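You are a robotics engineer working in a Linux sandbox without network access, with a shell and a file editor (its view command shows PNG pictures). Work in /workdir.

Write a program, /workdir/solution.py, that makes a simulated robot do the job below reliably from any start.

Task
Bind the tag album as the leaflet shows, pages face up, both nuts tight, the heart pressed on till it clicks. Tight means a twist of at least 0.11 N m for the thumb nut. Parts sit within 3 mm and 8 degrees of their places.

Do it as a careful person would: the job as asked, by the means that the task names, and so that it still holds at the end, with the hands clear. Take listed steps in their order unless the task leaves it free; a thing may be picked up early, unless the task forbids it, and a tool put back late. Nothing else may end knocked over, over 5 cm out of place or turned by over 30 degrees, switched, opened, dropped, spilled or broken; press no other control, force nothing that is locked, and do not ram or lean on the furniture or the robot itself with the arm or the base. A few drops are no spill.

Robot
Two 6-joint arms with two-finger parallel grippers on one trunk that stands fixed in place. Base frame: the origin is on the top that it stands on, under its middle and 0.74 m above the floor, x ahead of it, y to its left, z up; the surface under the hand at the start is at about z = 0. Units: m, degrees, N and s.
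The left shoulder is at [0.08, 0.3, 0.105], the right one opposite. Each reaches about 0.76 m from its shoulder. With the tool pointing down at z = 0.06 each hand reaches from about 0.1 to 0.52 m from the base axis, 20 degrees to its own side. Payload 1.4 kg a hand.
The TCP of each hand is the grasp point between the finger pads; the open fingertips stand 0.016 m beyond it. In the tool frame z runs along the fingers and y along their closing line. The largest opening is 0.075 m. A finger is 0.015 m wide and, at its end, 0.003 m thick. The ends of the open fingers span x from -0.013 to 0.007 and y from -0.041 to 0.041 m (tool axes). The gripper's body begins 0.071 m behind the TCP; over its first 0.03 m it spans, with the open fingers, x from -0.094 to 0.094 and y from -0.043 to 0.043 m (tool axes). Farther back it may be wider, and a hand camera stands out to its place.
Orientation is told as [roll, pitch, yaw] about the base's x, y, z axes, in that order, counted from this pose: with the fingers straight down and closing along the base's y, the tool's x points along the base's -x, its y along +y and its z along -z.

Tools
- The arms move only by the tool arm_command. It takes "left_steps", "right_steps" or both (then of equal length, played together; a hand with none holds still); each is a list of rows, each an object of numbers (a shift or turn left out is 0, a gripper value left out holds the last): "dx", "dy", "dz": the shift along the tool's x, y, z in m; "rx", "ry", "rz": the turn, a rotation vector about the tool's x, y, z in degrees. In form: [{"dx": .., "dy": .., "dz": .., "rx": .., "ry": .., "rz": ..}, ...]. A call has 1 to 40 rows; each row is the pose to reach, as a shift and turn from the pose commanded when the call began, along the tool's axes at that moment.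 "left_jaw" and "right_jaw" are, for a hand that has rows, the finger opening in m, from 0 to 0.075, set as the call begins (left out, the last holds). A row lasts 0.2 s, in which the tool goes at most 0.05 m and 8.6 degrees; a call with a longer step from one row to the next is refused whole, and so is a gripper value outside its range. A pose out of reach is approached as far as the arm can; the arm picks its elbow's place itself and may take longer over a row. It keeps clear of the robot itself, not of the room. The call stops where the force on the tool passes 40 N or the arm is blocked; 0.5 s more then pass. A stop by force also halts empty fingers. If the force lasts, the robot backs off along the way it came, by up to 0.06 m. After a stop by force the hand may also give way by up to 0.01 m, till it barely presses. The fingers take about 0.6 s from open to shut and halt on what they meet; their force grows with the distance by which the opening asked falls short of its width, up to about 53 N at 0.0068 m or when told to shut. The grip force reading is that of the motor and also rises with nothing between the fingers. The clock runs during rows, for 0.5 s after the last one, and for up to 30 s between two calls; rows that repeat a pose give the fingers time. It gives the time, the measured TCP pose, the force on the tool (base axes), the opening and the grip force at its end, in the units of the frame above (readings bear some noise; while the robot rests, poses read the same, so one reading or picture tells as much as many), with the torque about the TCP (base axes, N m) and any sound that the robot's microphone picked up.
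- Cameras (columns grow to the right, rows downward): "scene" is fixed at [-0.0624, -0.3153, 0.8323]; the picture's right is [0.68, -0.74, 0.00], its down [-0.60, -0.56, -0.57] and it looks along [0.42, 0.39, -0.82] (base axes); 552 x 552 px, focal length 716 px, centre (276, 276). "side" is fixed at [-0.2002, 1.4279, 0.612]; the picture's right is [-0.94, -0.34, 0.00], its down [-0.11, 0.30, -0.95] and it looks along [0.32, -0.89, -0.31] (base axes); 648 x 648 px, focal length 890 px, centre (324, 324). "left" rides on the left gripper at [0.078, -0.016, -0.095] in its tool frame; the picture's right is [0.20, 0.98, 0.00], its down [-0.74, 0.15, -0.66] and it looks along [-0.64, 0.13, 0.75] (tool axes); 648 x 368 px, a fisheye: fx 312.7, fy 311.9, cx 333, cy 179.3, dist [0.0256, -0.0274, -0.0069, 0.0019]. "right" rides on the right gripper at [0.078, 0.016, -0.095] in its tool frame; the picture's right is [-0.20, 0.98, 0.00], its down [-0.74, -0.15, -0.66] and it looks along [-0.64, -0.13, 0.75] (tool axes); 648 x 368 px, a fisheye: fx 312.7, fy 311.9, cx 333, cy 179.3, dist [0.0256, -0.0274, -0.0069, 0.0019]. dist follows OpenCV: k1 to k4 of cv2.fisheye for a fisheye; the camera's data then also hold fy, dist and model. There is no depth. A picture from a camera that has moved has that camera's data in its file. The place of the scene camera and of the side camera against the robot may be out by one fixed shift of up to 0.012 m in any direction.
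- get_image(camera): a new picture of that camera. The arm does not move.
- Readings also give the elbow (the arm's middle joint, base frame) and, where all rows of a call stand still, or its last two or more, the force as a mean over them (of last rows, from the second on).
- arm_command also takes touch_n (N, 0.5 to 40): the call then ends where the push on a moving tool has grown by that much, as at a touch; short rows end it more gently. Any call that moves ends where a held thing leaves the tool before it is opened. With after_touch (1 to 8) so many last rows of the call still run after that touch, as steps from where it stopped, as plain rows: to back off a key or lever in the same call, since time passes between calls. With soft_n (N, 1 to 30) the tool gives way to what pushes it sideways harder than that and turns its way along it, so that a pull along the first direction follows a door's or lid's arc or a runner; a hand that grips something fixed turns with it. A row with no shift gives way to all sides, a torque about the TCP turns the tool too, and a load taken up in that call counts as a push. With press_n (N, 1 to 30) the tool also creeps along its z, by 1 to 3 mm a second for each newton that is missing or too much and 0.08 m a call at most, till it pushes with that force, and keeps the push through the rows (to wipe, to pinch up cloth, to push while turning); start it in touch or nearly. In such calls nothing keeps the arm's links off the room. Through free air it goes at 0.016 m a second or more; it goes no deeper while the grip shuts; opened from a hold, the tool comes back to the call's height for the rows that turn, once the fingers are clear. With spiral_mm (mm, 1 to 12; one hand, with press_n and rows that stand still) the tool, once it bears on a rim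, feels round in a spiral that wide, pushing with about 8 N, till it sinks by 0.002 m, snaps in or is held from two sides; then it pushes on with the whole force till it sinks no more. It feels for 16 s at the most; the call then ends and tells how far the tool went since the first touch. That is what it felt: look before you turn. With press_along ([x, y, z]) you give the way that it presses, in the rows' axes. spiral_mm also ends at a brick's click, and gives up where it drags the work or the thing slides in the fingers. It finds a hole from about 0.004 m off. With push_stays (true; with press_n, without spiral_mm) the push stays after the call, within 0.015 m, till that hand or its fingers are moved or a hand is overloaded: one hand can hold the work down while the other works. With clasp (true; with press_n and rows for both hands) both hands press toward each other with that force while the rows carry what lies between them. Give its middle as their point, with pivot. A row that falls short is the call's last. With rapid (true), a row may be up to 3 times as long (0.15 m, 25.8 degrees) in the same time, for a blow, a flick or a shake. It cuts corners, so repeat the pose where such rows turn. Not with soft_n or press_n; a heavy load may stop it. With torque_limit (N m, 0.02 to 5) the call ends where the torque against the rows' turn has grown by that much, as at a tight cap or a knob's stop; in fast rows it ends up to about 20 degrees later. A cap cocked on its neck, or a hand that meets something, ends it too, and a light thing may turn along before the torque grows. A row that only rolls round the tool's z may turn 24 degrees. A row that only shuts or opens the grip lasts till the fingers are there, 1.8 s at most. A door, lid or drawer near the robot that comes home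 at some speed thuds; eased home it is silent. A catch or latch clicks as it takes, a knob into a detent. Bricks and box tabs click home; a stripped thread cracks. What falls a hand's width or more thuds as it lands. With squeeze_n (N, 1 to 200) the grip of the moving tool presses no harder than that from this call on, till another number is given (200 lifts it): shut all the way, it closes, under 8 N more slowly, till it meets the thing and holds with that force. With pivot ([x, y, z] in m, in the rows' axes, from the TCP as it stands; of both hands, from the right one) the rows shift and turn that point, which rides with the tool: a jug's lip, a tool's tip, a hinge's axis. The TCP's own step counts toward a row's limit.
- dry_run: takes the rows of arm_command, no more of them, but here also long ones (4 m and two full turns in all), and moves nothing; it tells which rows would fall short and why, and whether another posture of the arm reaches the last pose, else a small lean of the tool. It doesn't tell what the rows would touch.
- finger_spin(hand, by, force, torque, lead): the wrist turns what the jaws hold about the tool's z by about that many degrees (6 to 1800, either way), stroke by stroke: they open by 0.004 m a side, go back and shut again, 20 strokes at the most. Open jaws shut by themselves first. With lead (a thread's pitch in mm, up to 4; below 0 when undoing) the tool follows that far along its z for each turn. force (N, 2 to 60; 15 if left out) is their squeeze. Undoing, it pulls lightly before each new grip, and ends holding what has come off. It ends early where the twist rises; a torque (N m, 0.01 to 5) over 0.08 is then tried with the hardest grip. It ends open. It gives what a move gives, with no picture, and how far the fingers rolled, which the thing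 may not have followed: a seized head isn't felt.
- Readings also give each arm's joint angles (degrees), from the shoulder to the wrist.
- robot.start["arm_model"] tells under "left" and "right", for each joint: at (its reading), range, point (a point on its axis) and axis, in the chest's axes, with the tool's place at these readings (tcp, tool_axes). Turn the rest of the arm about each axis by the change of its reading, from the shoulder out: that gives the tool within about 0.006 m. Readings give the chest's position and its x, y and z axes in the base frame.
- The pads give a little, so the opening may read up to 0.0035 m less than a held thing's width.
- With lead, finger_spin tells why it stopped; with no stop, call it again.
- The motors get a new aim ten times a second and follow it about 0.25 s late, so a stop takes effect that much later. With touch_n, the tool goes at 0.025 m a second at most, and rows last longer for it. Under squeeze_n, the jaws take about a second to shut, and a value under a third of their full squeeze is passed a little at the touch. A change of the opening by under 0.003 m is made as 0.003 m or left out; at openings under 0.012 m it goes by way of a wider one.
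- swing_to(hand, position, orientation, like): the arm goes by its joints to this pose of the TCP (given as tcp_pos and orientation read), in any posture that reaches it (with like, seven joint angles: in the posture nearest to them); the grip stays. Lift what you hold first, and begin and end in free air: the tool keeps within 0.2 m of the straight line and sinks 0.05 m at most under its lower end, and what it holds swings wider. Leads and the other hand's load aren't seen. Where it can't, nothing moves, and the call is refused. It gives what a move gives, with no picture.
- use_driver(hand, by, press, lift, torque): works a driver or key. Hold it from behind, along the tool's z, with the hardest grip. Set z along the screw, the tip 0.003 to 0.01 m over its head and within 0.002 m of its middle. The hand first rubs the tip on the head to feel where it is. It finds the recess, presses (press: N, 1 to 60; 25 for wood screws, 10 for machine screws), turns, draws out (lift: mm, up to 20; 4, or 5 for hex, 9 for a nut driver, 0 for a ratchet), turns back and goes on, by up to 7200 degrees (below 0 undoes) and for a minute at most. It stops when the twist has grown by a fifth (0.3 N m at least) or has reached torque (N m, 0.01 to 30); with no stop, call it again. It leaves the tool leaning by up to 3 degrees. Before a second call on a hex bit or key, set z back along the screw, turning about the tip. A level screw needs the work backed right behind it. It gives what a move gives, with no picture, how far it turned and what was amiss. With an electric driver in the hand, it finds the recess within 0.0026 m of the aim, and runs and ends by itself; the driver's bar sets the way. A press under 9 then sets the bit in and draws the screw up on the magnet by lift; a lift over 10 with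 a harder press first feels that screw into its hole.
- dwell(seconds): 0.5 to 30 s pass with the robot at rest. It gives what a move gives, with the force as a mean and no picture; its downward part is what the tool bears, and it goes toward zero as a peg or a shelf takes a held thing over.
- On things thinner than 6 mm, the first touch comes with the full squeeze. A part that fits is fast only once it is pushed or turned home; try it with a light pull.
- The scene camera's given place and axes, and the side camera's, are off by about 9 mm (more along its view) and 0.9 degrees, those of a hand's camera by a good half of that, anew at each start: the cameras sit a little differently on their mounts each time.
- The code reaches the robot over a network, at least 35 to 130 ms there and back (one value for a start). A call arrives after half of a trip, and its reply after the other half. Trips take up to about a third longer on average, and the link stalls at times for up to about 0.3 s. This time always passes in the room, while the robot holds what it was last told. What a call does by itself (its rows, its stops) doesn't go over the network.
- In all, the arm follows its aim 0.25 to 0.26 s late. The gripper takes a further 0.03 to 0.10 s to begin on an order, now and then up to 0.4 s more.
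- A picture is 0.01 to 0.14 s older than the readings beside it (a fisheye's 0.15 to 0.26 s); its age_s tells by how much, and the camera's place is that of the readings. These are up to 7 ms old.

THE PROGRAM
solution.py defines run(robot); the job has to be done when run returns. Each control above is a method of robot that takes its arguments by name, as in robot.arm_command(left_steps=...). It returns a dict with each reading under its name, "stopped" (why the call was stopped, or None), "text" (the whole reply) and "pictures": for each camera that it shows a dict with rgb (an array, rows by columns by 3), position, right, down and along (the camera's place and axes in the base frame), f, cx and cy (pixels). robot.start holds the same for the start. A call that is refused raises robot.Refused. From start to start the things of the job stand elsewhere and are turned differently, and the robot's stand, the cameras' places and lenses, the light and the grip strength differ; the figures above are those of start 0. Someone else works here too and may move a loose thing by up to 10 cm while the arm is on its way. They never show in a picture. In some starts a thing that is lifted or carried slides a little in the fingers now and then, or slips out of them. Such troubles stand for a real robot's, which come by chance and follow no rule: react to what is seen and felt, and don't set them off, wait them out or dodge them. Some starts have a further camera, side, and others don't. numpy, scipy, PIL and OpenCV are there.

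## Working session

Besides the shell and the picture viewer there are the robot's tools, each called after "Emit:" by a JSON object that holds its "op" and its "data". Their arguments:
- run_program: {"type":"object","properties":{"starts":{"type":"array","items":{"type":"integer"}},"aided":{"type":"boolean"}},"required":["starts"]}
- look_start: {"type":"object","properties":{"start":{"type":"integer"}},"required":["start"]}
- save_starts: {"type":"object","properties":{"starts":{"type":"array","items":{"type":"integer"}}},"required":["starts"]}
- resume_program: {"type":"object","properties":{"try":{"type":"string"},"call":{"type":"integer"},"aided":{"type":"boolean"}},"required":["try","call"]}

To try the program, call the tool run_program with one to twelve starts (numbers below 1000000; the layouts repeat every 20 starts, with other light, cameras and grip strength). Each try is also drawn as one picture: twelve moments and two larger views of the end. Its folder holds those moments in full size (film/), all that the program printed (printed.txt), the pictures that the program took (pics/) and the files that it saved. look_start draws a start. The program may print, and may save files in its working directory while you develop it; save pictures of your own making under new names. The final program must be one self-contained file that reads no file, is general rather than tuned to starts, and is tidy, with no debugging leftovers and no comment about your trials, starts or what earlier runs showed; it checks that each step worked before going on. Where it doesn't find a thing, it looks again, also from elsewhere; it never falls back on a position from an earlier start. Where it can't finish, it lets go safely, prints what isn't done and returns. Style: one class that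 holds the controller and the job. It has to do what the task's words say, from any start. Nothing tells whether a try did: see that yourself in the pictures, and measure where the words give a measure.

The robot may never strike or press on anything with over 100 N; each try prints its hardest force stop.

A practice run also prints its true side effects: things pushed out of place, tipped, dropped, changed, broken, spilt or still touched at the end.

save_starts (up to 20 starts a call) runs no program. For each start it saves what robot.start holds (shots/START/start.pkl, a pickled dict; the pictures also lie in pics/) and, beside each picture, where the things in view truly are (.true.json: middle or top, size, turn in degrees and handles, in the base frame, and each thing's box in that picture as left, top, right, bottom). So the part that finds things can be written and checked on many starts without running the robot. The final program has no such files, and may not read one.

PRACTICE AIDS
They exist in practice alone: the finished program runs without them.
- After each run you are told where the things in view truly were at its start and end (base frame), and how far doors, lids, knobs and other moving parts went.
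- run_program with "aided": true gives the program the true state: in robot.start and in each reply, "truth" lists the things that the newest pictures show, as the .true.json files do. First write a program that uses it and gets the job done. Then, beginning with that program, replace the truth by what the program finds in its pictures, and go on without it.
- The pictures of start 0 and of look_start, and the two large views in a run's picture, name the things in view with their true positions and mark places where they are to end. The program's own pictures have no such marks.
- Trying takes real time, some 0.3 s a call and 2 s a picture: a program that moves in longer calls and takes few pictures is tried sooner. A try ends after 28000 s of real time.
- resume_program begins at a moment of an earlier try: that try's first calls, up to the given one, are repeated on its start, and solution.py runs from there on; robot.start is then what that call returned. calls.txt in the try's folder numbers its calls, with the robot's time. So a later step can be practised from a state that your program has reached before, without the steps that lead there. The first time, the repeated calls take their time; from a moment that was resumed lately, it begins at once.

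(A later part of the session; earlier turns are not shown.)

```bash
cd /workdir; cat src/c_vision.py
```

```text
# -------------------------------------------------------------------- vision

HIDDEN = 1  # face number of what the robot covers in a picture
CAMERA_SIGMA = sigma(12, 12, 3, 3)

# Three ridges of a finger at eight depths: x, and y outward from the pad.
FINGER_DEPTHS = np.array([16, 14, 6, -4, -12, -30, -48, -58.])
FINGER_RIDGES = np.array([
    [[5.5, 5.8, 5.5, 5.3, 5.7, 5.5, 5.2, 4.3], [2.1, 2.8, 4.5, 6.3, 7.6, 15.4, 23.2, 25.7]],
    [[4.6, 3.8, 3.9, 4.1, 4.9, 6.7, 8, 9], [0, 0, 0, .2, .9, 2, 3.6, 4]],
    [[-1.4, -6.9, -14.1, -23.3, -31, -45.4, -52.4, -56], [0, 0, 0, .4, 1, 1.7, 1, 0]]])


def fingers(opening):
    """Points in the tool's frame, indexed by finger, ridge and depth."""
    return np.array([[np.c_[x, side * (opening / 2 + y), FINGER_DEPTHS] for x, y in FINGER_RIDGES]
                     for side in (-1, 1)])


def make_view(picture):
    """A picture with its colours balanced, its lens, and its camera's pose as read (base frame)."""
    image = picture['rgb'].astype(np.float32)
    soft = cv2.GaussianBlur(image, (0, 0), 2)
    light = soft.mean(2)
    colourful = np.ptp(soft, axis=2) / (light + 1)
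    bright = light >= np.median(light)
    neutral = bright & (colourful <= np.median(colourful[bright]))
    image *= (GREY / np.maximum(np.median(soft[neutral], 0), 1)).astype(np.float32)

    soft = cv2.GaussianBlur(image, (0, 0), 1.2)
    dark = ((soft.max(2) < 85) & (np.ptp(soft, axis=2) < np.minimum(28, 6 + .4 * soft.max(2)))).astype(np.uint8)
    dark = cv2.morphologyEx(dark, cv2.MORPH_CLOSE, np.ones((5, 5)))
    dark = cv2.morphologyEx(dark, cv2.MORPH_OPEN, np.ones((3, 3)))
    _, labels, stats, _ = cv2.connectedComponentsWithStats(dark)
    dark = (stats[labels, cv2.CC_STAT_AREA] > 1500) & (labels > 0)

    pose = np.eye(4)
    pose[:3, :3] = Rotation.from_matrix(np.c_[picture['right'], picture['down'], picture['along']]).as_matrix()
    pose[:3, 3] = np.array(picture['position']) * 1000
    return Record(image=cv2.GaussianBlur(image, (0, 0), .7), size=light.shape, dark=dark, pose=pose,
                  focal=np.array([picture['f'], picture.get('fy', picture['f'])]),
                  centre=np.array([picture['cx'], picture['cy']]), fisheye=picture.get('dist'))


def overhead(x, y, length, width, step):
    """A view from far above on a patch of the board, with step mm to a pixel."""
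    size = (int(width / step) | 1, int(length / step) | 1)
    return Record(size=size, hidden=np.zeros(size, bool), focal=np.full(2, 1e6 / step), fisheye=None,
                  centre=np.array(size[::-1]) // 2, pose=frame(x, y, 1e6, roll=180))


def bulge(view, angle):
    square = np.minimum(angle, 1.3) ** 2
    return 1 + square * np.polyval(view.fisheye[::-1], square)


def project(view, points):
    """Pixels of points given in the camera's frame."""
    if view.fisheye is None:
        scale = 1 / np.maximum(points[:, 2], 10)
    else:
        radius = np.hypot(points[:, 0], points[:, 1]) + 1e-9
        angle = np.arctan2(radius, points[:, 2])
        scale = angle * bulge(view, angle) / radius
    return view.centre + view.focal * points[:, :2] * scale[:, None]


def ground(view, pixels, height):
    """Where the rays of these pixels meet a level plane."""
    flat = (pixels - view.centre) / view.focal
    depth = np.ones(len(flat))
    if view.fisheye is not None:
        angle = radius = norm(flat, axis=1) + 1e-9
        for _ in range(8):
            angle = radius / bulge(view, angle)
        depth = radius / np.tan(angle)
    rays = np.c_[flat, depth] @ view.pose[:3, :3].T
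    return view.pose[:3, 3] + rays * ((height - view.pose[2, 3]) / rays[:, 2:])


def fill(canvas, pixels, value):
    corners = np.round(np.clip(pixels, -4000, 4000) * 16).astype(np.int32)
    cv2.fillPoly(canvas, [corners], int(value), cv2.LINE_8, 4)


def draw(view, things, traced=(), shift=np.eye(4)):
    """Draws the things, lowest first, as a map of numbered faces.

    The traced things are drawn shifted, and their edges are listed as rows:
    the place before the shift, the direction, the face and a weight.
    """
    faces = np.zeros(view.size, np.int32)
    colours, owners, heights, shiny, edges = [DESK, DARK], [None, None], [-11, 0], [False, False], [np.zeros((0, 8))]
    blocks = [(thing, block) for thing in things for block in thing.shape]
    for thing, block in sorted(blocks, key=lambda b: b[0].pose[2, 3] + b[1].high):
        trace = any(thing is other for other in traced)
        seen = inv(view.pose) @ (shift @ thing.pose if trace else thing.pose)

        def paint(pixels, colour):
            fill(faces, pixels, len(colours))
            colours.append(colour)
            owners.append(thing)
            shiny.append(block.shiny)
            heights.append(apply(thing.pose, lift(block.outline, block.high))[:, 2].max())
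            return len(colours) - 1

        def note(start, end, face, weight):
            if trace:
                edges.append(np.c_[apply(thing.pose, (start + end) / 2), (end - start) @ thing.pose[:3, :3].T,
                                   np.full(len(start), face), np.ones(len(start)) * weight])

        top, foot = lift(block.outline, block.high), lift(block.outline, block.low)
        top_pixels, foot_pixels = project(view, apply(seen, top)), project(view, apply(seen, foot))
        after = np.roll(np.arange(len(top)), -1)
        facing = np.cross(inv(seen)[:3, 3] - top, top[after] - top)[:, 2] > 0
        for first in np.flatnonzero(facing & ~np.roll(facing, 1)):
            run = (first + np.arange(np.argmin(np.roll(facing, -first)) + 1)) % len(top)
            side = paint(np.vstack([top_pixels[run], foot_pixels[run[::-1]]]), block.colour * block.shade)
            note(foot[run[:-1]], foot[run[1:]], side, .3 * block.weight)
            note(foot[run[[0]]], top[run[[0]]], side, block.weight)
            note(foot[run[[-1]]], top[run[[-1]]], side, block.weight)
        note(top, top[after], paint(top_pixels, block.colour), block.weight * np.where(facing, .6, 1))
        for outline, colour in block.marks:
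            mark = lift(outline, block.high)
            note(mark, np.roll(mark, -1, 0), paint(project(view, apply(seen, mark)), colour), 1)
    faces[view.hidden] = HIDDEN
    return Record(faces=faces, colours=np.array(colours, float), owners=owners,
                  heights=np.array(heights), shiny=np.array(shiny), edges=np.vstack(edges))


def pick(table, pixels, outside):
    column, row = np.round(pixels).astype(int).T
    inside = (column >= 2) & (column < table.shape[1] - 2) & (row >= 2) & (row < table.shape[0] - 2)
    return np.where(inside, table[row * inside, column * inside], outside)


def normals(view, points, directions):
    """Unit normals, in the picture, of short edges in the camera's frame, and the edges' lengths."""
    span = project(view, points + directions / 2) - project(view, points - directions / 2)
    length = norm(span, axis=1) + 1e-9
    return span[:, ::-1] * [1, -1] / length[:, None], length


def seek_edges(image, pixels, normal, change, reach):
    """Seeks each expected change of colour along its normal. Gives the pixels and their certainty."""
    steps = np.arange(-reach - 1, reach + 1.01, .5)
    profile = 0
    for aside in (-1.2, 0, 1.2):
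        start = pixels + aside * normal[:, ::-1] * [-1, 1]
        where = (start[:, None] + steps[:, None] * normal[:, None]).astype(np.float32)
        profile += cv2.remap(image, where, None, cv2.INTER_CUBIC, borderMode=cv2.BORDER_REPLICATE) / 3
    size = norm(change, axis=1)
    slope = np.einsum('nsc,nc->ns', profile[:, 2:] - profile[:, :-2], change / size[:, None])
    middle, steps = slope[:, 1:-1], steps[2:-2]
    peaks = (middle >= slope[:, 2:]) & (middle > slope[:, :-2])
    score = peaks * np.minimum(middle, .3 * size[:, None]) * np.exp(-.75 * (steps / reach) ** 2)
    best = score.argmax(1)
    before, peak, after = (slope[np.arange(len(best)), best + k] for k in range(3))
    offset = steps[best] + np.clip(.25 * (before - after) / np.minimum(before - 2 * peak + after, -1e-6), -1, 1)
    certainty = (score.max(1) > 0) * np.clip((peak - 4) / 20, 0, 1) * np.clip(peak / (.15 * size), 0, 1)
    return pixels + offset[:, None] * normal, certainty


def solve(view, seen, points, pixels, normal, weight, spread, scale, step, rounds=4):
    """The step of the points' frame, seen from the camera, that brings them onto their edges."""
    for _ in range(rounds):
        moved = apply(twist(step), points)
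        before = apply(seen, moved)
        shown = project(view, before)
        miss = ((shown - pixels) * normal).sum(1)
        pull = np.stack([((project(view, before + .01 * axis) - shown) * normal).sum(1) * 100
                         for axis in seen[:3, :3].T], 1)
        slope = np.c_[pull, np.cross(moved - step[:3], pull)]
        trust = weight ** 2 / (1 + (miss / scale) ** 2) / scale ** 2
        change = -np.linalg.solve(slope.T @ (slope * trust[:, None]) + np.diag(spread ** -2),
                                  slope.T @ (trust * miss) + step / spread ** 2)
        step = untwist(nudge(twist(step), change))
    return step, miss


def fit(view, things, traced, pivot, spread, reaches):
    """Shifts the traced things, as one, onto their edges in the picture.

    Gives the shift and, for each of them, how much of its edges agrees and how much is visible.
    """
    step = np.zeros(6)
    for reach in reaches:
        shift = pivot @ twist(step) @ inv(pivot)
        drawing = draw(view, things, traced, shift)
        points, directions, face, weight = np.split(drawing.edges, [3, 6, 7], 1)
        seen = inv(view.pose) @ shift
        pixels = project(view, apply(seen, points))
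        normal, length = normals(view, apply(seen, points), directions @ seen[:3, :3].T)
        far_a, a, b, far_b = (pick(drawing.faces, pixels + k * normal, HIDDEN) for k in (-2.8, -1.6, 1.6, 2.8))
        change = drawing.colours[b] - drawing.colours[a]
        weight = weight[:, 0] * np.sqrt(np.minimum(length / 4, 1)) * np.where((a == far_a) & (b == far_b), 1, .4)
        use = ((a == face[:, 0]) != (b == face[:, 0])) & (norm(change, axis=1) > 25) & (weight > 0)
        use &= (np.c_[far_a, a, b, far_b] != HIDDEN).all(1)
        if use.sum() < 6:
            return np.eye(4), np.zeros(len(traced)), np.zeros(len(traced))
        found, certainty = seek_edges(view.image, pixels[use], normal[use], change[use], reach)
        step, miss = solve(view, inv(view.pose) @ pivot, apply(inv(pivot), points[use]), found, normal[use],
                           weight[use] * certainty, spread, reach / 4, step)
    owned = np.array([[drawing.owners[int(number)] is thing for number in face[use, 0]] for thing in traced])
    agree = weight[use] * certainty * (abs(miss) < 1)
    mirrored = drawing.shiny[a[use]] & drawing.shiny[b[use]]  # a reflection may wipe out edges within bright metal
    return pivot @ twist(step) @ inv(pivot), owned @ agree, owned @ np.where(mirrored, agree, weight[use])


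def hue_miss(view, things, thing):
    """How far the picture's colours, brightness aside, are from those of a thing in its place."""
    drawing = draw(view, things)
    mine = np.array([owner is thing for owner in drawing.owners])[drawing.faces]
    seen, meant = (colours / (colours.sum(1, keepdims=True) + 20)
                   for colours in (view.image[mine], drawing.colours[drawing.faces[mine]]))
    return np.median(norm(seen - meant, axis=1)) if mine.any() else 1.


def contrasts(image, blur):
    """Brightness and two colour differences, for matching patches."""
    red, green, blue = cv2.split(cv2.GaussianBlur(image.astype(np.float32), (0, 0), blur))
    return np.dstack([(red + green + blue) / 3, red - green, red - blue])


def fit_patches(view, things, reach=40, half=15):
    """A rough shift of all things onto the picture, from matching patches of their drawing."""
    drawing = draw(view, things)
    expected = contrasts(drawing.colours[drawing.faces], 1.3)
    image = np.pad(contrasts(view.image, 1), ((reach, reach), (reach, reach), (0, 0)), mode='edge')
    free = cv2.erode((~view.hidden).astype(np.uint8), np.ones((2 * half + 5,) * 2), borderValue=0)
    corners = free * sum(cv2.cornerMinEigenVal(layer, 2 * half - 7) for layer in cv2.split(expected))
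    pairs = []
    while len(pairs) < 50 and corners.max() > 5:
        _, _, _, (x, y) = cv2.minMaxLoc(corners)
        cv2.circle(corners, (x, y), 18, 0, -1)
        scores = cv2.matchTemplate(image[y - half:y + half + 2 * reach + 1, x - half:x + half + 2 * reach + 1],
                                   expected[y - half:y + half + 1, x - half:x + half + 1], cv2.TM_CCOEFF_NORMED)
        _, score, _, (u, v) = cv2.minMaxLoc(scores)
        if score > .55:
            pairs.append((x, y, x + u - reach, y + v - reach))
    if len(pairs) < 4:
        return np.eye(4)
    drawn, found = np.split(np.array(pairs, float), 2, 1)
    points = apply(inv(view.pose), ground(view, drawn, SEAT + 2))

    def match(chosen, weight, scale, step):
        twice = np.repeat(chosen, 2)
        return solve(view, np.eye(4), points[twice], found[twice], np.tile(np.eye(2), (len(chosen), 1)),
                     np.full(len(twice), weight), CAMERA_SIGMA, scale, step)[0]

    def support(step):
        return (1 / (16 + norm(project(view, apply(twist(step), points)) - found, axis=1) ** 2)).sum()

    random = np.random.default_rng(0)
    guesses = [match(random.choice(len(points), 3, replace=False), 30., 60, np.zeros(6)) for _ in range(30)]
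    return view.pose @ twist(match(np.arange(len(points)), 1., 2.5, max(guesses, key=support))) @ inv(view.pose)


def spot(view, shape, rest, headings, others, area, count=5):
    """The likeliest poses of a shape that lies, like rest, anywhere in an overhead area."""
    height = rest[2, 3] + shape[-1].high - 2
    grid = np.indices(area.size)[::-1].reshape(2, -1).T
    pixels = project(view, apply(inv(view.pose), ground(area, grid, height)))
    covered = cv2.dilate((draw(view, others).faces > 0).astype(np.uint8), np.ones((3, 3)))
    free = pick(covered, pixels, 1).reshape(area.size) == 0
    if not free.any():
        return []
    image = cv2.remap(view.image, pixels.astype(np.float32).reshape(*area.size, 2), None, cv2.INTER_LINEAR)
    image[~free] = np.median(image[free], 0)
    image = contrasts(image, 1)
    image += np.random.default_rng(0).normal(0, 6, image.shape).astype(np.float32)  # blank places match nothing
    best, turned = np.full(area.size, -1, np.float32), np.zeros(area.size)
    for yaw in headings:
        pose = frame(yaw=yaw) @ rest
        extent = 2 * np.max([abs(apply(pose, lift(b.outline, b.high))).max(0) for b in shape], 0) + 14
        drawing = draw(overhead(0, 0, *extent[:2], 1e6 / area.focal[0]), [Record(shape=shape, pose=pose)])
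        drawing.colours[0] = GREY
        pattern = contrasts(drawing.colours[drawing.faces], 1)
        margin = [(side // 2, side // 2) for side in pattern.shape]
        score = cv2.matchTemplate(np.pad(image, margin[:2] + [(0, 0)], mode='edge'), pattern, cv2.TM_CCOEFF_NORMED)
        turned[score > best] = yaw
        best = np.maximum(best, score)
    poses = []
    while len(poses) < count and best.max() > .3:
        _, _, _, (u, v) = cv2.minMaxLoc(best)
        cv2.circle(best, (u, v), 6, -1, -1)
        poses.append(frame(*ground(area, np.array([[u, v]]), 0)[0, :2], 0, turned[v, u]) @ rest)
    return poses


def draw_fingers(view, ridges):
    """A map of what the fingers cover, from their ridges in the camera's frame."""
    shadow = np.zeros(view.size, np.uint8)
    for finger, k in product(ridges, range(len(FINGER_DEPTHS) - 1)):
        hull = cv2.convexHull(project(view, finger[:, k:k + 2].reshape(-1, 3)).astype(np.float32))
        fill(shadow, hull[:, 0], 1)
    return shadow


def hide_hand(view, mount, opening):
    """Marks as hidden the fingers, and whatever is dark below their roots or at the rim of the lens."""
    ridges = apply(inv(mount), fingers(opening))
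    row, column = np.indices(view.size)
    body = row > project(view, ridges[:, 0, -2])[:, 1].min()
    rim = np.hypot(column - view.centre[0], row - view.centre[1]) > view.focal[0]
    view.hidden = cv2.dilate(draw_fingers(view, ridges) | (view.dark & (body | rim)), np.ones((7, 7))) > 0


def fit_fingers(view, mount, opening):
    """The camera's true pose on the tool, from the fingers' outline, and the share that agrees."""
    ridges = apply(inv(mount), fingers(opening))
    shares = np.linspace(.1, .9, 5)[:, None, None, None, None]
    along = np.diff(ridges, axis=2)
    tips = np.roll(ridges[:, :, :1], 1, 1) - ridges[:, :, :1]
    points = np.vstack([(ridges[:, :, :-1] + shares * along).reshape(-1, 3),
                        (ridges[:, :, :1] + shares[1::2] * tips).reshape(-1, 3)])
    directions = np.vstack([along.reshape(-1, 3)] * 5 + [tips.reshape(-1, 3)] * 2) / 5
    outline = cv2.GaussianBlur(np.where(view.dark, 40, 170).astype(np.float32), (0, 0), 1.5)
    step, share = np.zeros(6), 0.
    for reach in (28, 20, 12, 6, 4, 2.5, 2):
        seen = twist(step)
        shadow = draw_fingers(view, apply(seen, ridges))
        pixels = project(view, apply(seen, points))
        normal, length = normals(view, apply(seen, points), directions @ seen[:3, :3].T)
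        a, b = (pick(shadow, pixels + k * normal, 0) for k in (-1.3, 1.3))
        normal[b > a] *= -1
        use = (a != b) & (pixels[:, 1] < .8 * view.size[0])
        image = np.dstack([outline] * 3) if reach > 6 else view.image
        found, certainty = seek_edges(image, pixels[use], normal[use], np.full((use.sum(), 3), 130.), reach)
        step, miss = solve(view, np.eye(4), points[use], found, normal[use],
                           certainty * np.sqrt(np.minimum(length[use] / 16, .25)),
                           sigma(3, 7, .35, .35), reach / 4, step)
        share = np.mean(certainty * (abs(miss) < 1))
    return mount @ inv(twist(step)), share
```

```bash
cd /workdir; cat src/d_arm.py
```

```text
# ---------------------------------------------------------------- kinematics

JOINTS = [0, 1, 3, 4, 5, 6]  # the third of the seven readings is no joint

# How far the truth may lie from the readings: by offsets of the joints, of the
# tool and of the shoulder, and by the sag of four joints for each N m.
ERROR_SIGMA = np.r_[np.radians([2] * 6), sigma(4, 4, 1.2, 1.2), sigma(12, 8, 1.2, 2), [.01] * 4]


def make_chain(model, chest):
    axes = np.array(model['axis'])[JOINTS] @ chest[:3, :3].T
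    tool = np.eye(4)
    tool[:3, :3] = Rotation.from_matrix(np.transpose(model['tool_axes'])).as_matrix()
    tool[:3, 3] = np.array(model['tcp']) * 1000
    return Record(axes=axes / norm(axes, axis=1)[:, None], tool=chest @ tool,
                  points=apply(chest, np.array(model['point'])[JOINTS] * 1000),
                  at=np.radians(model['at'])[JOINTS], limits=np.radians(model['range'])[JOINTS])


def forward(chain, joints):
    """The tool's pose in the base frame, how each joint moves it, and where the joints are."""
    pose, axes, points = np.eye(4), [], []
    for axis, point, angle in zip(chain.axes, chain.points, joints - chain.at):
        axes.append(pose[:3, :3] @ axis)
        points.append(apply(pose, point))
        turn = twist(np.r_[0, 0, 0, axis * angle])
        turn[:3, 3] = point - turn[:3, :3] @ point
        pose = pose @ turn
    pose = pose @ chain.tool
    return pose, np.c_[np.cross(axes, pose[:3, 3] - points), axes].T, np.array(points)


def inverse(chain, pose):
    """The elbow-up joint angles for a pose in the base frame, or None. Limits are not checked."""
    joints = chain.at.copy()
    outward = pose[:3, 3] - chain.points[0]
    joints[0] = np.arctan2(outward[1], outward[0]) * chain.axes[0, 2]
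    joints[5] += heading(pose @ inv(forward(chain, joints)[0])) * np.pi / 180 * np.sign(chain.axes[5, 2])
    for _ in range(25):
        reached, jacobian, _ = forward(chain, joints)
        miss = gap(reached, pose)
        if norm(miss[:3]) < .05 and norm(miss[3:]) < 1e-3:
            return (joints + np.pi) % (2 * np.pi) - np.pi
        change = np.linalg.lstsq(jacobian, miss, rcond=None)[0]
        joints += change / max(1, abs(change).max() / .4)
    return None


def leeway(chain, joints):
    """Degrees to the nearest limit of a joint. A nearly straight elbow counts as a limit."""
    if joints is None:
        return -180
    room = np.degrees(np.minimum(joints - chain.limits[:, 0], chain.limits[:, 1] - joints))
    return min(room.min(), np.degrees(joints[2]) - 15)


def error_terms(chain, joints):
    """How each source of error listed in ERROR_SIGMA nudges the true tool from where it is read."""
    pose, jacobian, points = forward(chain, joints)
    masses = [((points[1] + points[2]) / 2, 1.2, 1), ((points[2] + points[3]) / 2, 1., 2),
              (points[4], .4, 3), (apply(pose, [0, 0, -120]), .9, 5)]
    loads = [sum(np.cross(place - points[k], [0, 0, -.00981 * mass]) @ jacobian[3:, k]
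                 for place, mass, link in masses if link >= k) for k in range(1, 5)]
    shoulder = np.eye(6)
    shoulder[:3, 3:] = np.cross(np.eye(3), pose[:3, 3] - points[0]).T
    return np.c_[jacobian, np.kron(np.eye(2), pose[:3, :3]), shoulder, jacobian[:, 1:5] * loads]
```

```bash
cd /workdir; sed -n 1,330p src/e_job.py
```

```text
# ------------------------------------------------------------------- the job

TIP = 17.  # how far the fingertips stand beyond the TCP
TRAVEL_HEIGHT = 100.  # of the TCP in the base frame: fingers and load pass over the posts
OPEN_BY = 16.  # how much wider than a part the fingers open to take it
SQUEEZE = 15  # N
SHAKE = (.9, -.8, .7, -.6, .5, -.42, .34, -.26, .18, -.1, 0, 0, 0)  # degrees; lets the joints' friction go
TRIES = 6  # for each step
FAR = (20, 14, 10, 6, 3, 2, 2)  # reaches of a fit, in pixels, for a part that may be well off
GUIDED = sigma(.5, 5, 6, .5)  # how a part may lie that the posts or the slot hold in place


def hand_points(opening):
    """Points on the fingers and on the front of the gripper and its camera, in the tool's frame."""
    ridges = fingers(opening) + [0, 0, TIP - FINGER_DEPTHS[0]]
    shares = np.linspace(0, 1, 5)[:, None, None, None, None]
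    rings = ridges + shares * (np.roll(ridges, 1, 1) - ridges)
    skin = rings[..., :-1, :] + shares[..., None] * np.diff(rings, axis=3)
    body = list(product(np.linspace(-96, 110, 12), np.linspace(-46, 46, 5), [-70]))
    return np.vstack([skin.reshape(-1, 3), body])


def grips(headings, shifts, leans, depths, middle=0.):
    """Poses of the tool on a part, plainest first, with the fingertips at a depth over its foot."""
    poses = []
    for depth, lean, shift, yaw in sorted(product(depths, leans, shifts, headings),
                                          key=lambda g: 20 * g[0] + abs(g[1]) + abs(g[2]) / 2):
        turned = frame(0, 0, 0, yaw, lean) @ DOWN
        tips = apply(turned, hand_points(0))
        pad = apply(turned, [0, 0, TIP - 3])
        poses.append(frame(middle - pad[0], shift - pad[1], depth - tips[:, 2].min()) @ turned)
    return poses


def paced(poses, stride):
    """Rows through these poses, eased in and out, at most a stride apart."""
    steps = [gap(a, b) for a, b in zip(poses, poses[1:])]
    marks = np.cumsum([0] + [max(norm(s[:3]) / stride, np.degrees(norm(s[3:])) / 7.5, 1e-3) for s in steps])
    count = int(np.ceil(marks[-1] * np.pi / 2))
    places = np.interp(marks[-1] * (1 - np.cos(np.arange(1, count) * np.pi / count)) / 2, marks, range(len(poses)))
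    return [nudge(poses[int(place)], steps[int(place)] * (place % 1)) for place in places] + poses[-1:]


def shaken(pose, size):
    """Rows that rock the tool about its TCP, less and less."""
    axis = pose[:3, :3] @ [1, 1, 0] + [0, 0, 1.5]
    return [nudge(pose, np.r_[0, 0, 0, axis * np.radians(angle * size)]) for angle in SHAKE]


def misfit(part, goal):
    """How far the part's holes or its peg lie beside those of the goal, and how far above them."""
    miss = apply(part.pose, part.marks) - apply(goal, part.marks)
    return norm(miss[:, :2], axis=1).max(), miss[abs(miss[:, 2]).argmax(), 2]


class Setback(Exception):
    """A step has not worked."""


class AlbumBinder:
    """Holds the robot, what is known of the kit, and the steps of the job."""

    def __init__(self, robot):
        self.robot = robot
        chest = frame(*np.array(robot.start['chest position']) * 1000)
        chest[:3, :3] = np.transpose(robot.start['chest axes'])
        self.arms = [Record(name=name, side=side, chain=make_chain(robot.start['arm_model'][name], chest),
                            mount=None, held=None, grip=None, parked=False,
                            sightings=[], errors=np.zeros(len(ERROR_SIGMA)))
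                     for name, side in (('left', 1), ('right', -1))]
        self.take_readings(robot.start)
        for arm in self.arms:
            arm.aim = arm.read
        self.origin = None  # the board's pose in the base frame

        self.board = Record(shape=board_shape(), pose=np.eye(4))
        self.nest = Record(shape=nest_shape(), pose=NEST)
        self.fixed = [self.board, self.nest, Record(shape=fittings_shape(), pose=np.eye(4))]
        self.back = Record(shape=sheet_shape(KRAFT, 3.5, tag_marks(PAGES['green'][1]), False), pose=NEST)
        self.posts = Record(shape=posts_shape(), pose=NEST)

        # For each kind of part: how it rests, how far its pose may be out, its grips, and places to lay it by.
        leans, turn = (0, -12, 12, -24, 24), range(-180, 180, 10)
        places = [frame(x, y) for x, y in product((45, 15, 75), (-85, 85, -115, 115))]
        strip = dict(name='spine strip', shape=strip_shape(), width=16, marks=POSTS * [0, 1, 0], rest=np.eye(4),
                     headings=range(-90, 90, 5), slide=sigma(1.5, 1.5, 3, 2), blur=0, spread=sigma(4, 2, 2, 5),
                     grips=grips((90, -90), (0, 14, -14), leans, [.7]),
                     stands=[seat @ frame(yaw=yaw) for seat, yaw in product(STRIP_SEATS, (0, 180))])
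        sheet = dict(width=56, marks=POSTS, rest=np.eye(4), headings=turn, slide=sigma(1.5, 1.5, 3, 2), blur=0, spread=sigma(4, 2, 2, 5),
                     grips=grips((90, -90), (0, 20, -20, 38, -38), leans, (-2, .7)),
                     stands=[seat @ frame(yaw=yaw) for yaw, seat in product((0, 90, -90, 180), SHEET_SEATS)])
        nut = dict(name='thumb nut', shape=nut_shape(), width=20, marks=np.zeros((1, 3)), rest=np.eye(4),
                   headings=[0], slide=sigma(.4, 1.5, 1, .01), blur=.7, spread=sigma(4, .4, 1, .01), grips=grips(range(-180, 180, 30), [0], (0, -12, -24), [3]),
                   stands=[place @ frame(yaw=yaw) for place, yaw in product(places, (0, 90, -90))])
        self.strips = [Record(pose=seat, **strip) for seat in STRIP_SEATS]
        self.sheets = [Record(name=name + ' page', shape=sheet_shape(colour, 3.5, tag_marks(tags)), pose=seat, **sheet)
                       for (name, (colour, tags)), seat in zip(PAGES.items(), SHEET_SEATS)]
        self.cover = Record(name='front cover', pose=SHEET_SEATS[-1], **sheet,
                            shape=sheet_shape(KRAFT, COVER_LABEL, [(put(box(5.7, 9.2), *SLOT), DARK)]))
        self.sheets.append(self.cover)
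        self.nuts = [Record(pose=None, **nut) for _ in POSTS]
        self.heart = Record(name='heart', shape=heart_shape(), pose=None, width=28, rest=HEART_REST, headings=turn,
                            marks=np.array([[0, 3.5, -PEG], [0, -3.5, -PEG]]), slide=sigma(.6, 1.2, 3, 2), blur=.4, spread=sigma(4, .5, 2, 12),
                            grips=grips((0, 180), [0], range(-39, 40, 13), [2], 5),
                            stands=[place @ frame(yaw=yaw) @ HEART_REST
                                    for place, yaw in product(places, (0, 45, -45, 90, -90))])
        self.things = [*self.fixed, self.back, self.posts, *self.strips, *self.sheets, *self.nuts, self.heart]

    # ---- where the hands are

    def take_readings(self, reply):
        for arm in self.arms:
            roll, pitch, yaw = reply[arm.name + '_orientation']
            arm.read = frame(*np.array(reply[arm.name + '_tcp_pos']) * 1000, yaw, pitch, roll) @ DOWN
            arm.joints = np.radians(reply[arm.name + '_joint angles'])[JOINTS]
            arm.opening = reply[arm.name + '_gripper_width'] * 1000

    def learn(self, arm, tool):
        """Learns from a sighting of the tool how the arm's readings err."""
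        terms, error = error_terms(arm.chain, arm.joints), gap(arm.read, self.origin @ tool)
        arm.sightings.append(Record(joints=arm.joints, terms=terms, error=error))
        noise = sigma(.7, .5, .15, .2)
        slopes = np.vstack([seen.terms / noise[:, None] for seen in arm.sightings])
        errors = np.concatenate([seen.error / noise for seen in arm.sightings])
        arm.errors = np.linalg.solve(slopes.T @ slopes + np.diag(ERROR_SIGMA ** -2), slopes.T @ errors)

    def reading_error(self, arm, joints):
        """The learnt error, and near the last sighting also what that left unexplained."""
        error = error_terms(arm.chain, joints) @ arm.errors
        for last in arm.sightings[-1:]:
            nearness = np.exp(-norm(np.degrees(joints - last.joints) / 40) ** 2)
            error += nearness * (last.error - last.terms @ arm.errors)
        return error

    def tool(self, arm):
        """Where the tool truly is."""
        return inv(self.origin) @ nudge(arm.read, self.reading_error(arm, arm.joints))

    def as_read(self, arm, tool):
        """What the readings will be with the tool truly at this pose, or None if it is out of reach."""
        true = self.origin @ tool
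        read = nudge(true, -self.reading_error(arm, arm.joints))
        for _ in range(2):
            joints = inverse(arm.chain, read)
            if joints is None:
                return None
            read = nudge(true, -self.reading_error(arm, joints))
        return read

    # ---- moving

    @staticmethod
    def rows(arm, poses):
        steps = [untwist(inv(arm.aim) @ pose) * np.repeat([.001, 180 / np.pi], 3) for pose in poses]
        return {arm.name + '_steps': [dict(zip(('dx', 'dy', 'dz', 'rx', 'ry', 'rz'), s.tolist())) for s in steps]}

    def command(self, arm, poses, opening=None, **options):
        """Runs through poses given as readings. Gives the last reply."""
        if opening is not None:
            options[arm.name + '_jaw'] = min(opening, 75) / 1000
        arm.parked = False
        for first in range(0, len(poses), 40):
            some = poses[first:first + 40]
            reply = self.robot.arm_command(**self.rows(arm, some), **options)
            self.take_readings(reply)
            if reply['stopped'] or 'press_n' in options:
                arm.aim = arm.read
                break
            arm.aim = some[-1]
        return reply

    def over(self, arm, read):
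        """A pose at travel height over this one, leaning outward as far as reach demands."""
        pose = raised(read, max(0, TRAVEL_HEIGHT - read[2, 3]))
        outward = (read[:3, 3] - arm.chain.points[0]) * [1, 1, 0]
        axis = np.cross(outward, [0, 0, 1]) / norm(outward)
        for lean in range(0, 40, 4):
            leaning = nudge(pose, np.r_[0, 0, 0, axis * np.radians(lean)])
            if leeway(arm.chain, inverse(arm.chain, leaning)) > 2:
                return leaning
        raise Setback('a place is out of reach')

    def route(self, arm, read):
        """Poses up from where the hand is, across by the joints, and down to a pose."""
        start, end = (inverse(arm.chain, self.over(arm, pose)) for pose in (arm.aim, read))
        across = [forward(arm.chain, joints)[0] for joints in np.linspace(start, end, 10)]
        return [arm.aim, *(raised(pose, max(0, TRAVEL_HEIGHT - pose[2, 3])) for pose in across), read]

    def settle(self, arm, poses, shake, opening=None, **options):
        """Runs through the poses and rocks to rest. The next move makes up for what it ends short."""
        reply = self.command(arm, poses + shaken(poses[-1], shake), opening, **options)
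        if reply['stopped']:
            raise Setback(f"the {arm.name} arm was stopped: {reply['stopped']}")
        short = gap(arm.aim, arm.read)
        arm.aim = nudge(arm.aim, short * (1 if norm(short[:3]) > 2.5 else .5))

    def travel(self, arm, read, opening=None):
        """Takes the tool over the kit to a pose given as a reading."""
        if read is None:
            raise Setback('a place is out of reach')
        self.settle(arm, paced(self.route(arm, read), 36), .8, opening)

    def approach(self, arm, tool, stride):
        read = self.as_read(arm, tool)
        if read is None:
            raise Setback('a place is out of reach')
        return paced([arm.aim, read], stride)

    def move(self, arm, tool, shake=1., stride=8):
        """Takes the tool straight to a true pose near by."""
        self.settle(arm, self.approach(arm, tool, stride), shake)

    def push(self, arm, force, rows, **options):
        """Presses straight down with this force, through rows given as readings."""
        down = -self.tool(arm)[2, :3]
        return self.command(arm, rows, press_n=force, press_along=down.tolist(), **options)

    def park(self, arm):
        if not arm.parked:
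            self.travel(arm, frame(270, 390 * arm.side, 165, 15 * arm.side, -12) @ DOWN)
            arm.parked = True

    def clear_for(self, arm):
        for other in self.arms:
            if other is not arm:
                self.park(other)

    # ---- seeing

    def known(self, *without):
        return [t for t in self.things if t.pose is not None and not any(t is other for other in without)]

    def picture(self, arm):
        """A view from the arm's camera. The first clear one also tells how the camera sits on the tool."""
        view = make_view(self.robot.get_image(camera=arm.name)['pictures'][arm.name])
        if arm.mount is None:
            mount, share = fit_fingers(view, inv(arm.read) @ view.pose, arm.opening)
            if share < .6:
                raise Setback(f'the {arm.name} camera does not show the fingers clearly')
            arm.mount = mount
        hide_hand(view, arm.mount, arm.opening)
        return view

    def locate(self, arm, view, near, unsure=None):
        """Corrects the view's pose by the things at rest, of which one may have been moved. Tells if it worked."""
        def settle_on(pose):
            view.pose = pose
            if arm.held:
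                arm.held.pose = pose @ inv(arm.mount) @ inv(arm.grip)

        resting, expected, fixed = self.known(arm.held, unsure), view.pose, len(self.fixed)
        for rough in (False, True) if near else (True,):
            settle_on(expected)
            if rough:
                settle_on(inv(fit_patches(view, resting)) @ expected)
            spread = CAMERA_SIGMA if rough else sigma(3, 3, .6, .6)
            shift, agree, visible = fit(view, self.known(), resting, view.pose, spread, (7, 4, 2.5, 2))
            trusted = np.arange(len(resting)) != fixed + np.argmax(visible[fixed:] - 1.8 * agree[fixed:])
            if (agree[trusted].sum() > max(17, .55 * visible[trusted].sum())
                    and agree[:fixed].sum() > .4 * visible[:fixed].sum() - 4):
                settle_on(inv(shift) @ view.pose)
                return True
        settle_on(expected)
        return False

    def look(self, arm, unsure=None):
        """A picture that tells where the tool is, and how a held part sits in it."""
        view = self.picture(arm)
        view.pose = self.tool(arm) @ arm.mount
        if arm.held and arm.opening < arm.held.width - 6:
            raise Setback(f'the {arm.held.name} is not in the fingers')
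        if not self.locate(arm, view, len(arm.sightings) > 1, unsure):
            raise Setback(f'the {arm.name} camera cannot make out the kit')
        self.learn(arm, view.pose @ inv(arm.mount))
        if arm.held:
            self.check_grip(arm, view)
        return view

    def check_grip(self, arm, view):
        """Sees whether the held part has slid. Less than its blur is put down to the picture."""
        part, expected = arm.held, arm.held.pose
        if not self.follow(view, part):
            raise Setback(f'the {part.name} has shifted in the fingers')
        if norm(gap(expected, part.pose)[:3]) < part.blur:
            part.pose = expected
        arm.grip = inv(part.pose) @ view.pose @ inv(arm.mount)

    def refit(self, view, part, spread, reaches=(10, 6, 3, 2, 2)):
        """Corrects a part's pose by the picture. Gives the share of its edges that agree, if it is there."""
        shift, (agree,), (visible,) = fit(view, self.known(), [part], part.pose, spread, reaches)
        if agree < .55 * visible or visible < 8:
            return 0
        part.pose = shift @ part.pose
        return agree / visible

    def follow(self, view, part):
        """Like refit, for a part that may have slid or tipped."""
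        return self.refit(view, part, part.slide, (5, 3, 2, 2)) or self.refit(view, part, 3.3 * part.slide, FAR)

    def see(self, view, part):
        """Like refit, for a loose part. One that lies flat on the board or on its seat is taken to lie just so."""
        share = self.refit(view, part, part.spread)
        if not share or hue_miss(view, self.known(), part) > .15:
            return 0
        for level in (0, SEAT):
            if tilt(part.pose) < 2.5 and abs(part.pose[2, 3] - level) < 1.6:
                part.pose = frame(*part.pose[:2, 3], level, heading(part.pose))
                self.refit(view, part, sigma(2, .02, .02, 2), (4, 2))
        return share

    def find_board(self):
        album = self.nest.shape + self.back.shape
        for (x, y, yaw), arm in product(((300, 250, -70), (260, 130, -40), (360, 330, -50)), self.arms):
            self.travel(arm, frame(x, y * arm.side, 150, yaw * arm.side, -6) @ DOWN, 75)
            try:
                view = self.picture(arm)
            except Setback:
                continue
            camera = view.pose = arm.read @ arm.mount
            for pose in spot(view, album, frame(z=11), range(-40, 41, 8), [], overhead(350, 0, 600, 900, 2.5)):
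                view.pose = NEST @ inv(pose) @ camera
                if self.locate(arm, view, False):
                    yaw = heading(camera @ inv(view.pose))
                    x, y, _ = camera[:3, 3] - apply(frame(yaw=yaw), view.pose[:3, 3])
                    self.origin = frame(x, y, 11, yaw)
                    self.learn(arm, view.pose @ inv(arm.mount))
                    return
            self.park(arm)
        raise Setback('the kit board is nowhere to be seen')
```

```bash
cd /workdir; sed -n 330,600p src/e_job.py; cat src/f_run.py
```

```text
        raise Setback('the kit board is nowhere to be seen')

    def lookout(self, arm, x, y):
        """Takes the arm to where its camera has this place of the board well in view."""
        place = apply(self.origin, [x, y, 0])
        toward = place - arm.chain.points[0]
        yaw = np.degrees(np.arctan2(toward[1], toward[0]))
        radius = np.clip(norm(toward[:2]) - 30, 190, 370)
        stand = arm.chain.points[0] + apply(frame(yaw=yaw), [radius, 0, 0])
        self.clear_for(arm)
        self.travel(arm, self.over(arm, frame(max(stand[0], 200), stand[1], 135, yaw) @ DOWN), 75)
        return self.look(arm)

    def search(self, view, part):
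        """Seeks a part all over the board in this picture. Tells whether it was found."""
        area, found = overhead(0, 0, 380, 620, 1.5), []
        for pose in spot(view, part.shape, part.rest, part.headings, self.known(part, self.board), area):
            part.pose = pose
            found.append((self.see(view, part), part.pose))
        share, pose = max(found, key=lambda one: one[0], default=(0, None))
        part.pose = pose if share else None
        return share > 0

    def survey(self, parts):
        """Looks over the board, from one place after another, till all these parts are found."""
        for places in (((40, 90), (20, -40)), ((-70, 170), (110, 0), (-90, -20), (90, 210))):
            for arm, (x, y) in product(self.arms, places):
                if all(part.pose is not None for part in parts) and len(arm.sightings) > 1:
                    continue
                try:
                    view = self.lookout(arm, x, y * arm.side)
                except Setback:
                    continue
                for part in parts:
                    if part.pose is None:
                        self.search(view, part)
        for part in parts:
            if part.pose is None:
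                raise Setback(f'the {part.name} is nowhere to be seen')

    # ---- planning

    def terrain(self, part):
        """A function that tells how high the things, other than this part, stand at given points."""
        area = overhead(0, 0, 400, 660, 1)
        drawing = draw(area, self.known(part))
        heights = cv2.dilate(drawing.heights[drawing.faces], np.ones((3, 3)))

        def height(points):
            leaflet = (points[:, 0] - 160) * 1.4
            beside = np.where(abs(points[:, 1]) > 305, 95, -11)
            kit = pick(heights, project(area, apply(inv(area.pose), points)), -11)
            return np.max([kit, leaflet, beside], 0)
        return height

    def free_stands(self, part):
        """Those of its stands where nothing else is in the part's way."""
        height = self.terrain(part)
        low, high = part.shape[-1].outline.min(0), part.shape[0].outline.max(0)
        extent = np.maximum(-low, high) + 12
        patch = lift(np.array(list(product(*(np.arange(-half, half, 4) for half in extent)))), 0)
        return [stand for stand in part.stands
                if height(apply(stand, patch)).max() < (stand @ inv(part.rest))[2, 3] + .5]

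    def reaches(self, arm, tool, room):
        """Whether the arm has this many degrees to spare at a pose and just above it."""
        read = self.as_read(arm, tool)
        return read is not None and all(leeway(arm.chain, inverse(arm.chain, raised(read, up))) > room for up in (0, 25))

    def keeps_clear(self, arm, tool, opening):
        """Whether the way to a pose, and a little around it, keeps the robot clear of itself."""
        self.clear_for(arm)
        read, margin = self.as_read(arm, tool), 6 + max(0, opening - arm.opening) / 2
        try:
            poses = self.route(arm, read)[1:]
        except Setback:
            return False
        around = [frame(-6) @ read, read @ frame(y=margin), read @ frame(y=-margin)]
        poses += around + [raised(pose, 30) for pose in around]
        return 'every row is in reach' in self.robot.dry_run(**self.rows(arm, poses))['text']

    def way(self, part, start, ends, choice, opening):
        """An arm, a grip and one of the ends with which the part can be carried from the start."""
        height, hand, tried = self.terrain(part), hand_points(opening), set()
        for room, (number, grip) in product((12, 4), enumerate(choice)):
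            points = apply(start @ grip, hand)
            if (points[:, 2] - height(points)).min() < .3:
                continue
            for arm in self.arms:
                if (arm.name, number) in tried or not self.reaches(arm, start @ grip, room):
                    continue
                end = next((end for end in ends if self.reaches(arm, end @ grip, room)), None)
                if end is not None:
                    if all(self.keeps_clear(arm, place @ grip, opening) for place in (start, end)):
                        return arm, grip, end
                    tried.add((arm.name, number))
        return None

    # ---- handling

    def take(self, arm, part, grip):
        """Looks at the part once more, grips it and lifts it."""
        self.travel(arm, self.as_read(arm, raised(part.pose @ grip, 25)), part.width + OPEN_BY)
        for _ in range(5):
            if not self.see(self.look(arm), part):
                part.pose = None
                raise Setback(f'the {part.name} is no longer where it was')
            miss = untwist(inv(self.tool(arm)) @ part.pose @ grip)
            if norm(miss[:2]) < 1.2 and abs(miss[2]) < .7:
                break
            self.move(arm, part.pose @ grip, .8)
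        self.command(arm, [arm.aim] * 6, 0, squeeze_n=SQUEEZE)
        tool = self.tool(arm)
        middle = apply(inv(tool) @ part.pose, apply(grip, [0, 0, TIP - 3]))
        arm.held, arm.grip = part, inv(part.pose) @ tool @ frame(y=middle[1])  # the fingers have centred it
        self.move(arm, raised(self.tool(arm), 22))
        self.look(arm)

    def release(self, arm, place, spread):
        """Opens the fingers a little, lifts them clear and checks on the part."""
        part, arm.held = arm.held, None
        self.command(arm, [arm.aim] * 4, part.width + 12)
        self.move(arm, raised(self.tool(arm), 35), .5, 12)
        self.check(arm, part, place, spread)

    def check(self, arm, part, place, spread):
        """Sees how a part lies that should be at this place, within the spread."""
        part.pose = place
        view = self.look(arm, part)
        if not (self.refit(view, part, spread, (6, 4, 3, 2, 2)) > .7 or self.refit(view, part, spread, FAR)
                or self.follow(view, part)):
            part.pose = None
            raise Setback(f'the {part.name} is not where it was put')

    def lay_by(self, arm, stand):
        """Puts the held part down on a stand."""
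        lowest = apply(stand @ arm.grip, hand_points(arm.held.width + 12))[:, 2].min()
        down = raised(stand @ arm.grip, max(.5, 1 - lowest))
        self.travel(arm, self.as_read(arm, raised(down, 15)))
        self.command(arm, self.approach(arm, down, 4) + [self.as_read(arm, down)] * 2, touch_n=6)
        self.release(arm, stand, arm.held.spread)

    def fetch(self, part, ends, choice):
        """Takes the part with a grip that suits one of the ends, by way of a stand if need be."""
        opening = part.width + OPEN_BY
        way = self.way(part, part.pose, ends, choice, opening)
        if way is None:
            for stand in self.free_stands(part):
                detour = self.way(part, stand, ends, choice, opening) and self.way(part, part.pose, [stand], part.grips, opening)
                if detour:
                    self.take(detour[0], part, detour[1])
                    self.lay_by(detour[0], stand)
                    way = self.way(part, part.pose, ends, choice, opening)
                    break
        if way is None:
            raise Setback(f'the {part.name} is out of reach')
        arm, grip, goal = way
        self.take(arm, part, grip)
        return arm, goal

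    def bring(self, arm, goal):
        """Carries the held part to a little above the goal, and looks."""
        self.travel(arm, self.as_read(arm, raised(goal, 10) @ arm.grip))
        self.look(arm)

    def align(self, arm, goal, within=.6):
        """Brings the held part to the goal, in free air."""
        for attempt in range(8):
            self.move(arm, goal @ arm.grip)
            self.look(arm)
            beside, above = misfit(arm.held, goal)
            if beside < within + .06 * attempt and abs(above) < 1.3:
                return
        raise Setback(f'the {arm.held.name} does not come to rest over its place')

    def thread(self, arm, goal):
        """Brings the held part over both posts and onto their ends."""
        hover = raised(goal, POST_TOP + 2.5 - goal[2, 3])
        self.bring(arm, hover)
        for _ in range(4):
            self.align(arm, hover)
            self.move(arm, raised(hover, -8) @ arm.grip, .6, 2)
            self.look(arm)
            if misfit(arm.held, hover)[1] < -5:
                return
            self.move(arm, raised(self.tool(arm), 10), .5)
        raise Setback(f'the {arm.held.name} does not go over the posts')

    def lower(self, arm, goal, floor):
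        """Slides the held part down the posts, till it lies or the fingertips near the floor."""
        part = arm.held
        for _ in range(5):
            tips = apply(goal @ arm.grip, hand_points(part.width))[:, 2].min()
            low = raised(goal, max(0, floor + .8 - tips))
            self.move(arm, low @ arm.grip, .6, 4)
            self.look(arm)
            above = misfit(part, low)[1]
            if above < 2:
                return
            self.move(arm, raised(low, min(above + 2, POST_TOP - 4 - low[2, 3])) @ arm.grip, .6)
            self.look(arm)
        raise Setback(f'the {part.name} catches on the posts')

    def press(self, part, goal, touches, force):
        """Presses on a part that is almost home with the shut fingers. Gives the reply."""
        way = self.way(part, goal, [goal], touches, 0)
        if way is None:
            raise Setback(f'the {part.name} is out of reach')
        arm, touch, _ = way
        over = raised(goal @ touch, misfit(part, goal)[1] + 3)
        self.travel(arm, self.as_read(arm, raised(over, 15)), 0)
        self.look(arm, part)
        self.move(arm, over)
        reply = self.push(arm, force, shaken(arm.aim, .5) * 2)
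        self.move(arm, raised(goal @ touch, 38), .5)
        self.command(arm, [arm.aim] * 3, 45)
        self.check(arm, part, goal, GUIDED)
        return reply

    # ---- the steps

    def stack(self, part, level):
        """Puts a strip or a sheet on the posts, with its foot at this height."""
        is_strip = part.width < 20
        places = [frame(POSTS[0, 0], 0, level, yaw) for yaw in (0, 180)] if is_strip else [frame(z=level)]
        ends = [self.posts.pose @ place for place in places]
        goal = min(ends, key=lambda end: misfit(part, end)[0])
        if misfit(part, goal)[0] > 3 or part.pose[2, 3] > POST_TOP - 1:
            arm, goal = self.fetch(part, ends, part.grips)
            self.thread(arm, goal)
            self.lower(arm, goal, level + 3.5 if is_strip else level - STRIP)
            self.release(arm, goal, GUIDED)
        if misfit(part, goal)[1] > 2:
            spine = part.marks[0, 0]
            self.press(part, goal, grips((0, 45, -45), [0], (0, -12), [part.shape[0].high], spine), 4)
        beside, above = misfit(part, goal)
        if beside > 2.5 or abs(above) > 2:
            raise Setback(f'the {part.name} does not lie flat on the stack')
        part.pose = frame(*part.pose[:2, 3], level, heading(part.pose)) if not is_strip else goal

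    def recover(self):
        """Frees the hands after a setback."""
        for arm in self.arms:
            part = arm.held
            if part and arm.opening > part.width - 6:
                stands = [stand for stand in self.free_stands(part) if self.reaches(arm, stand @ arm.grip, 3)]
                self.lay_by(arm, stands[0])
            elif part:
                arm.held = part.pose = None

    def persist(self, step, part, *details):
        """Tries a step till it has worked."""
        for attempt in range(TRIES):
            try:
                self.recover()
                if part.pose is None:
                    self.survey([part])
                return step(part, *details)
            except Setback as setback:
                print(f'Setback: {setback}.')
        raise Setback(f'the {part.name} could not be put in its place')


def run(robot):
    AlbumBinder(robot).run()
```

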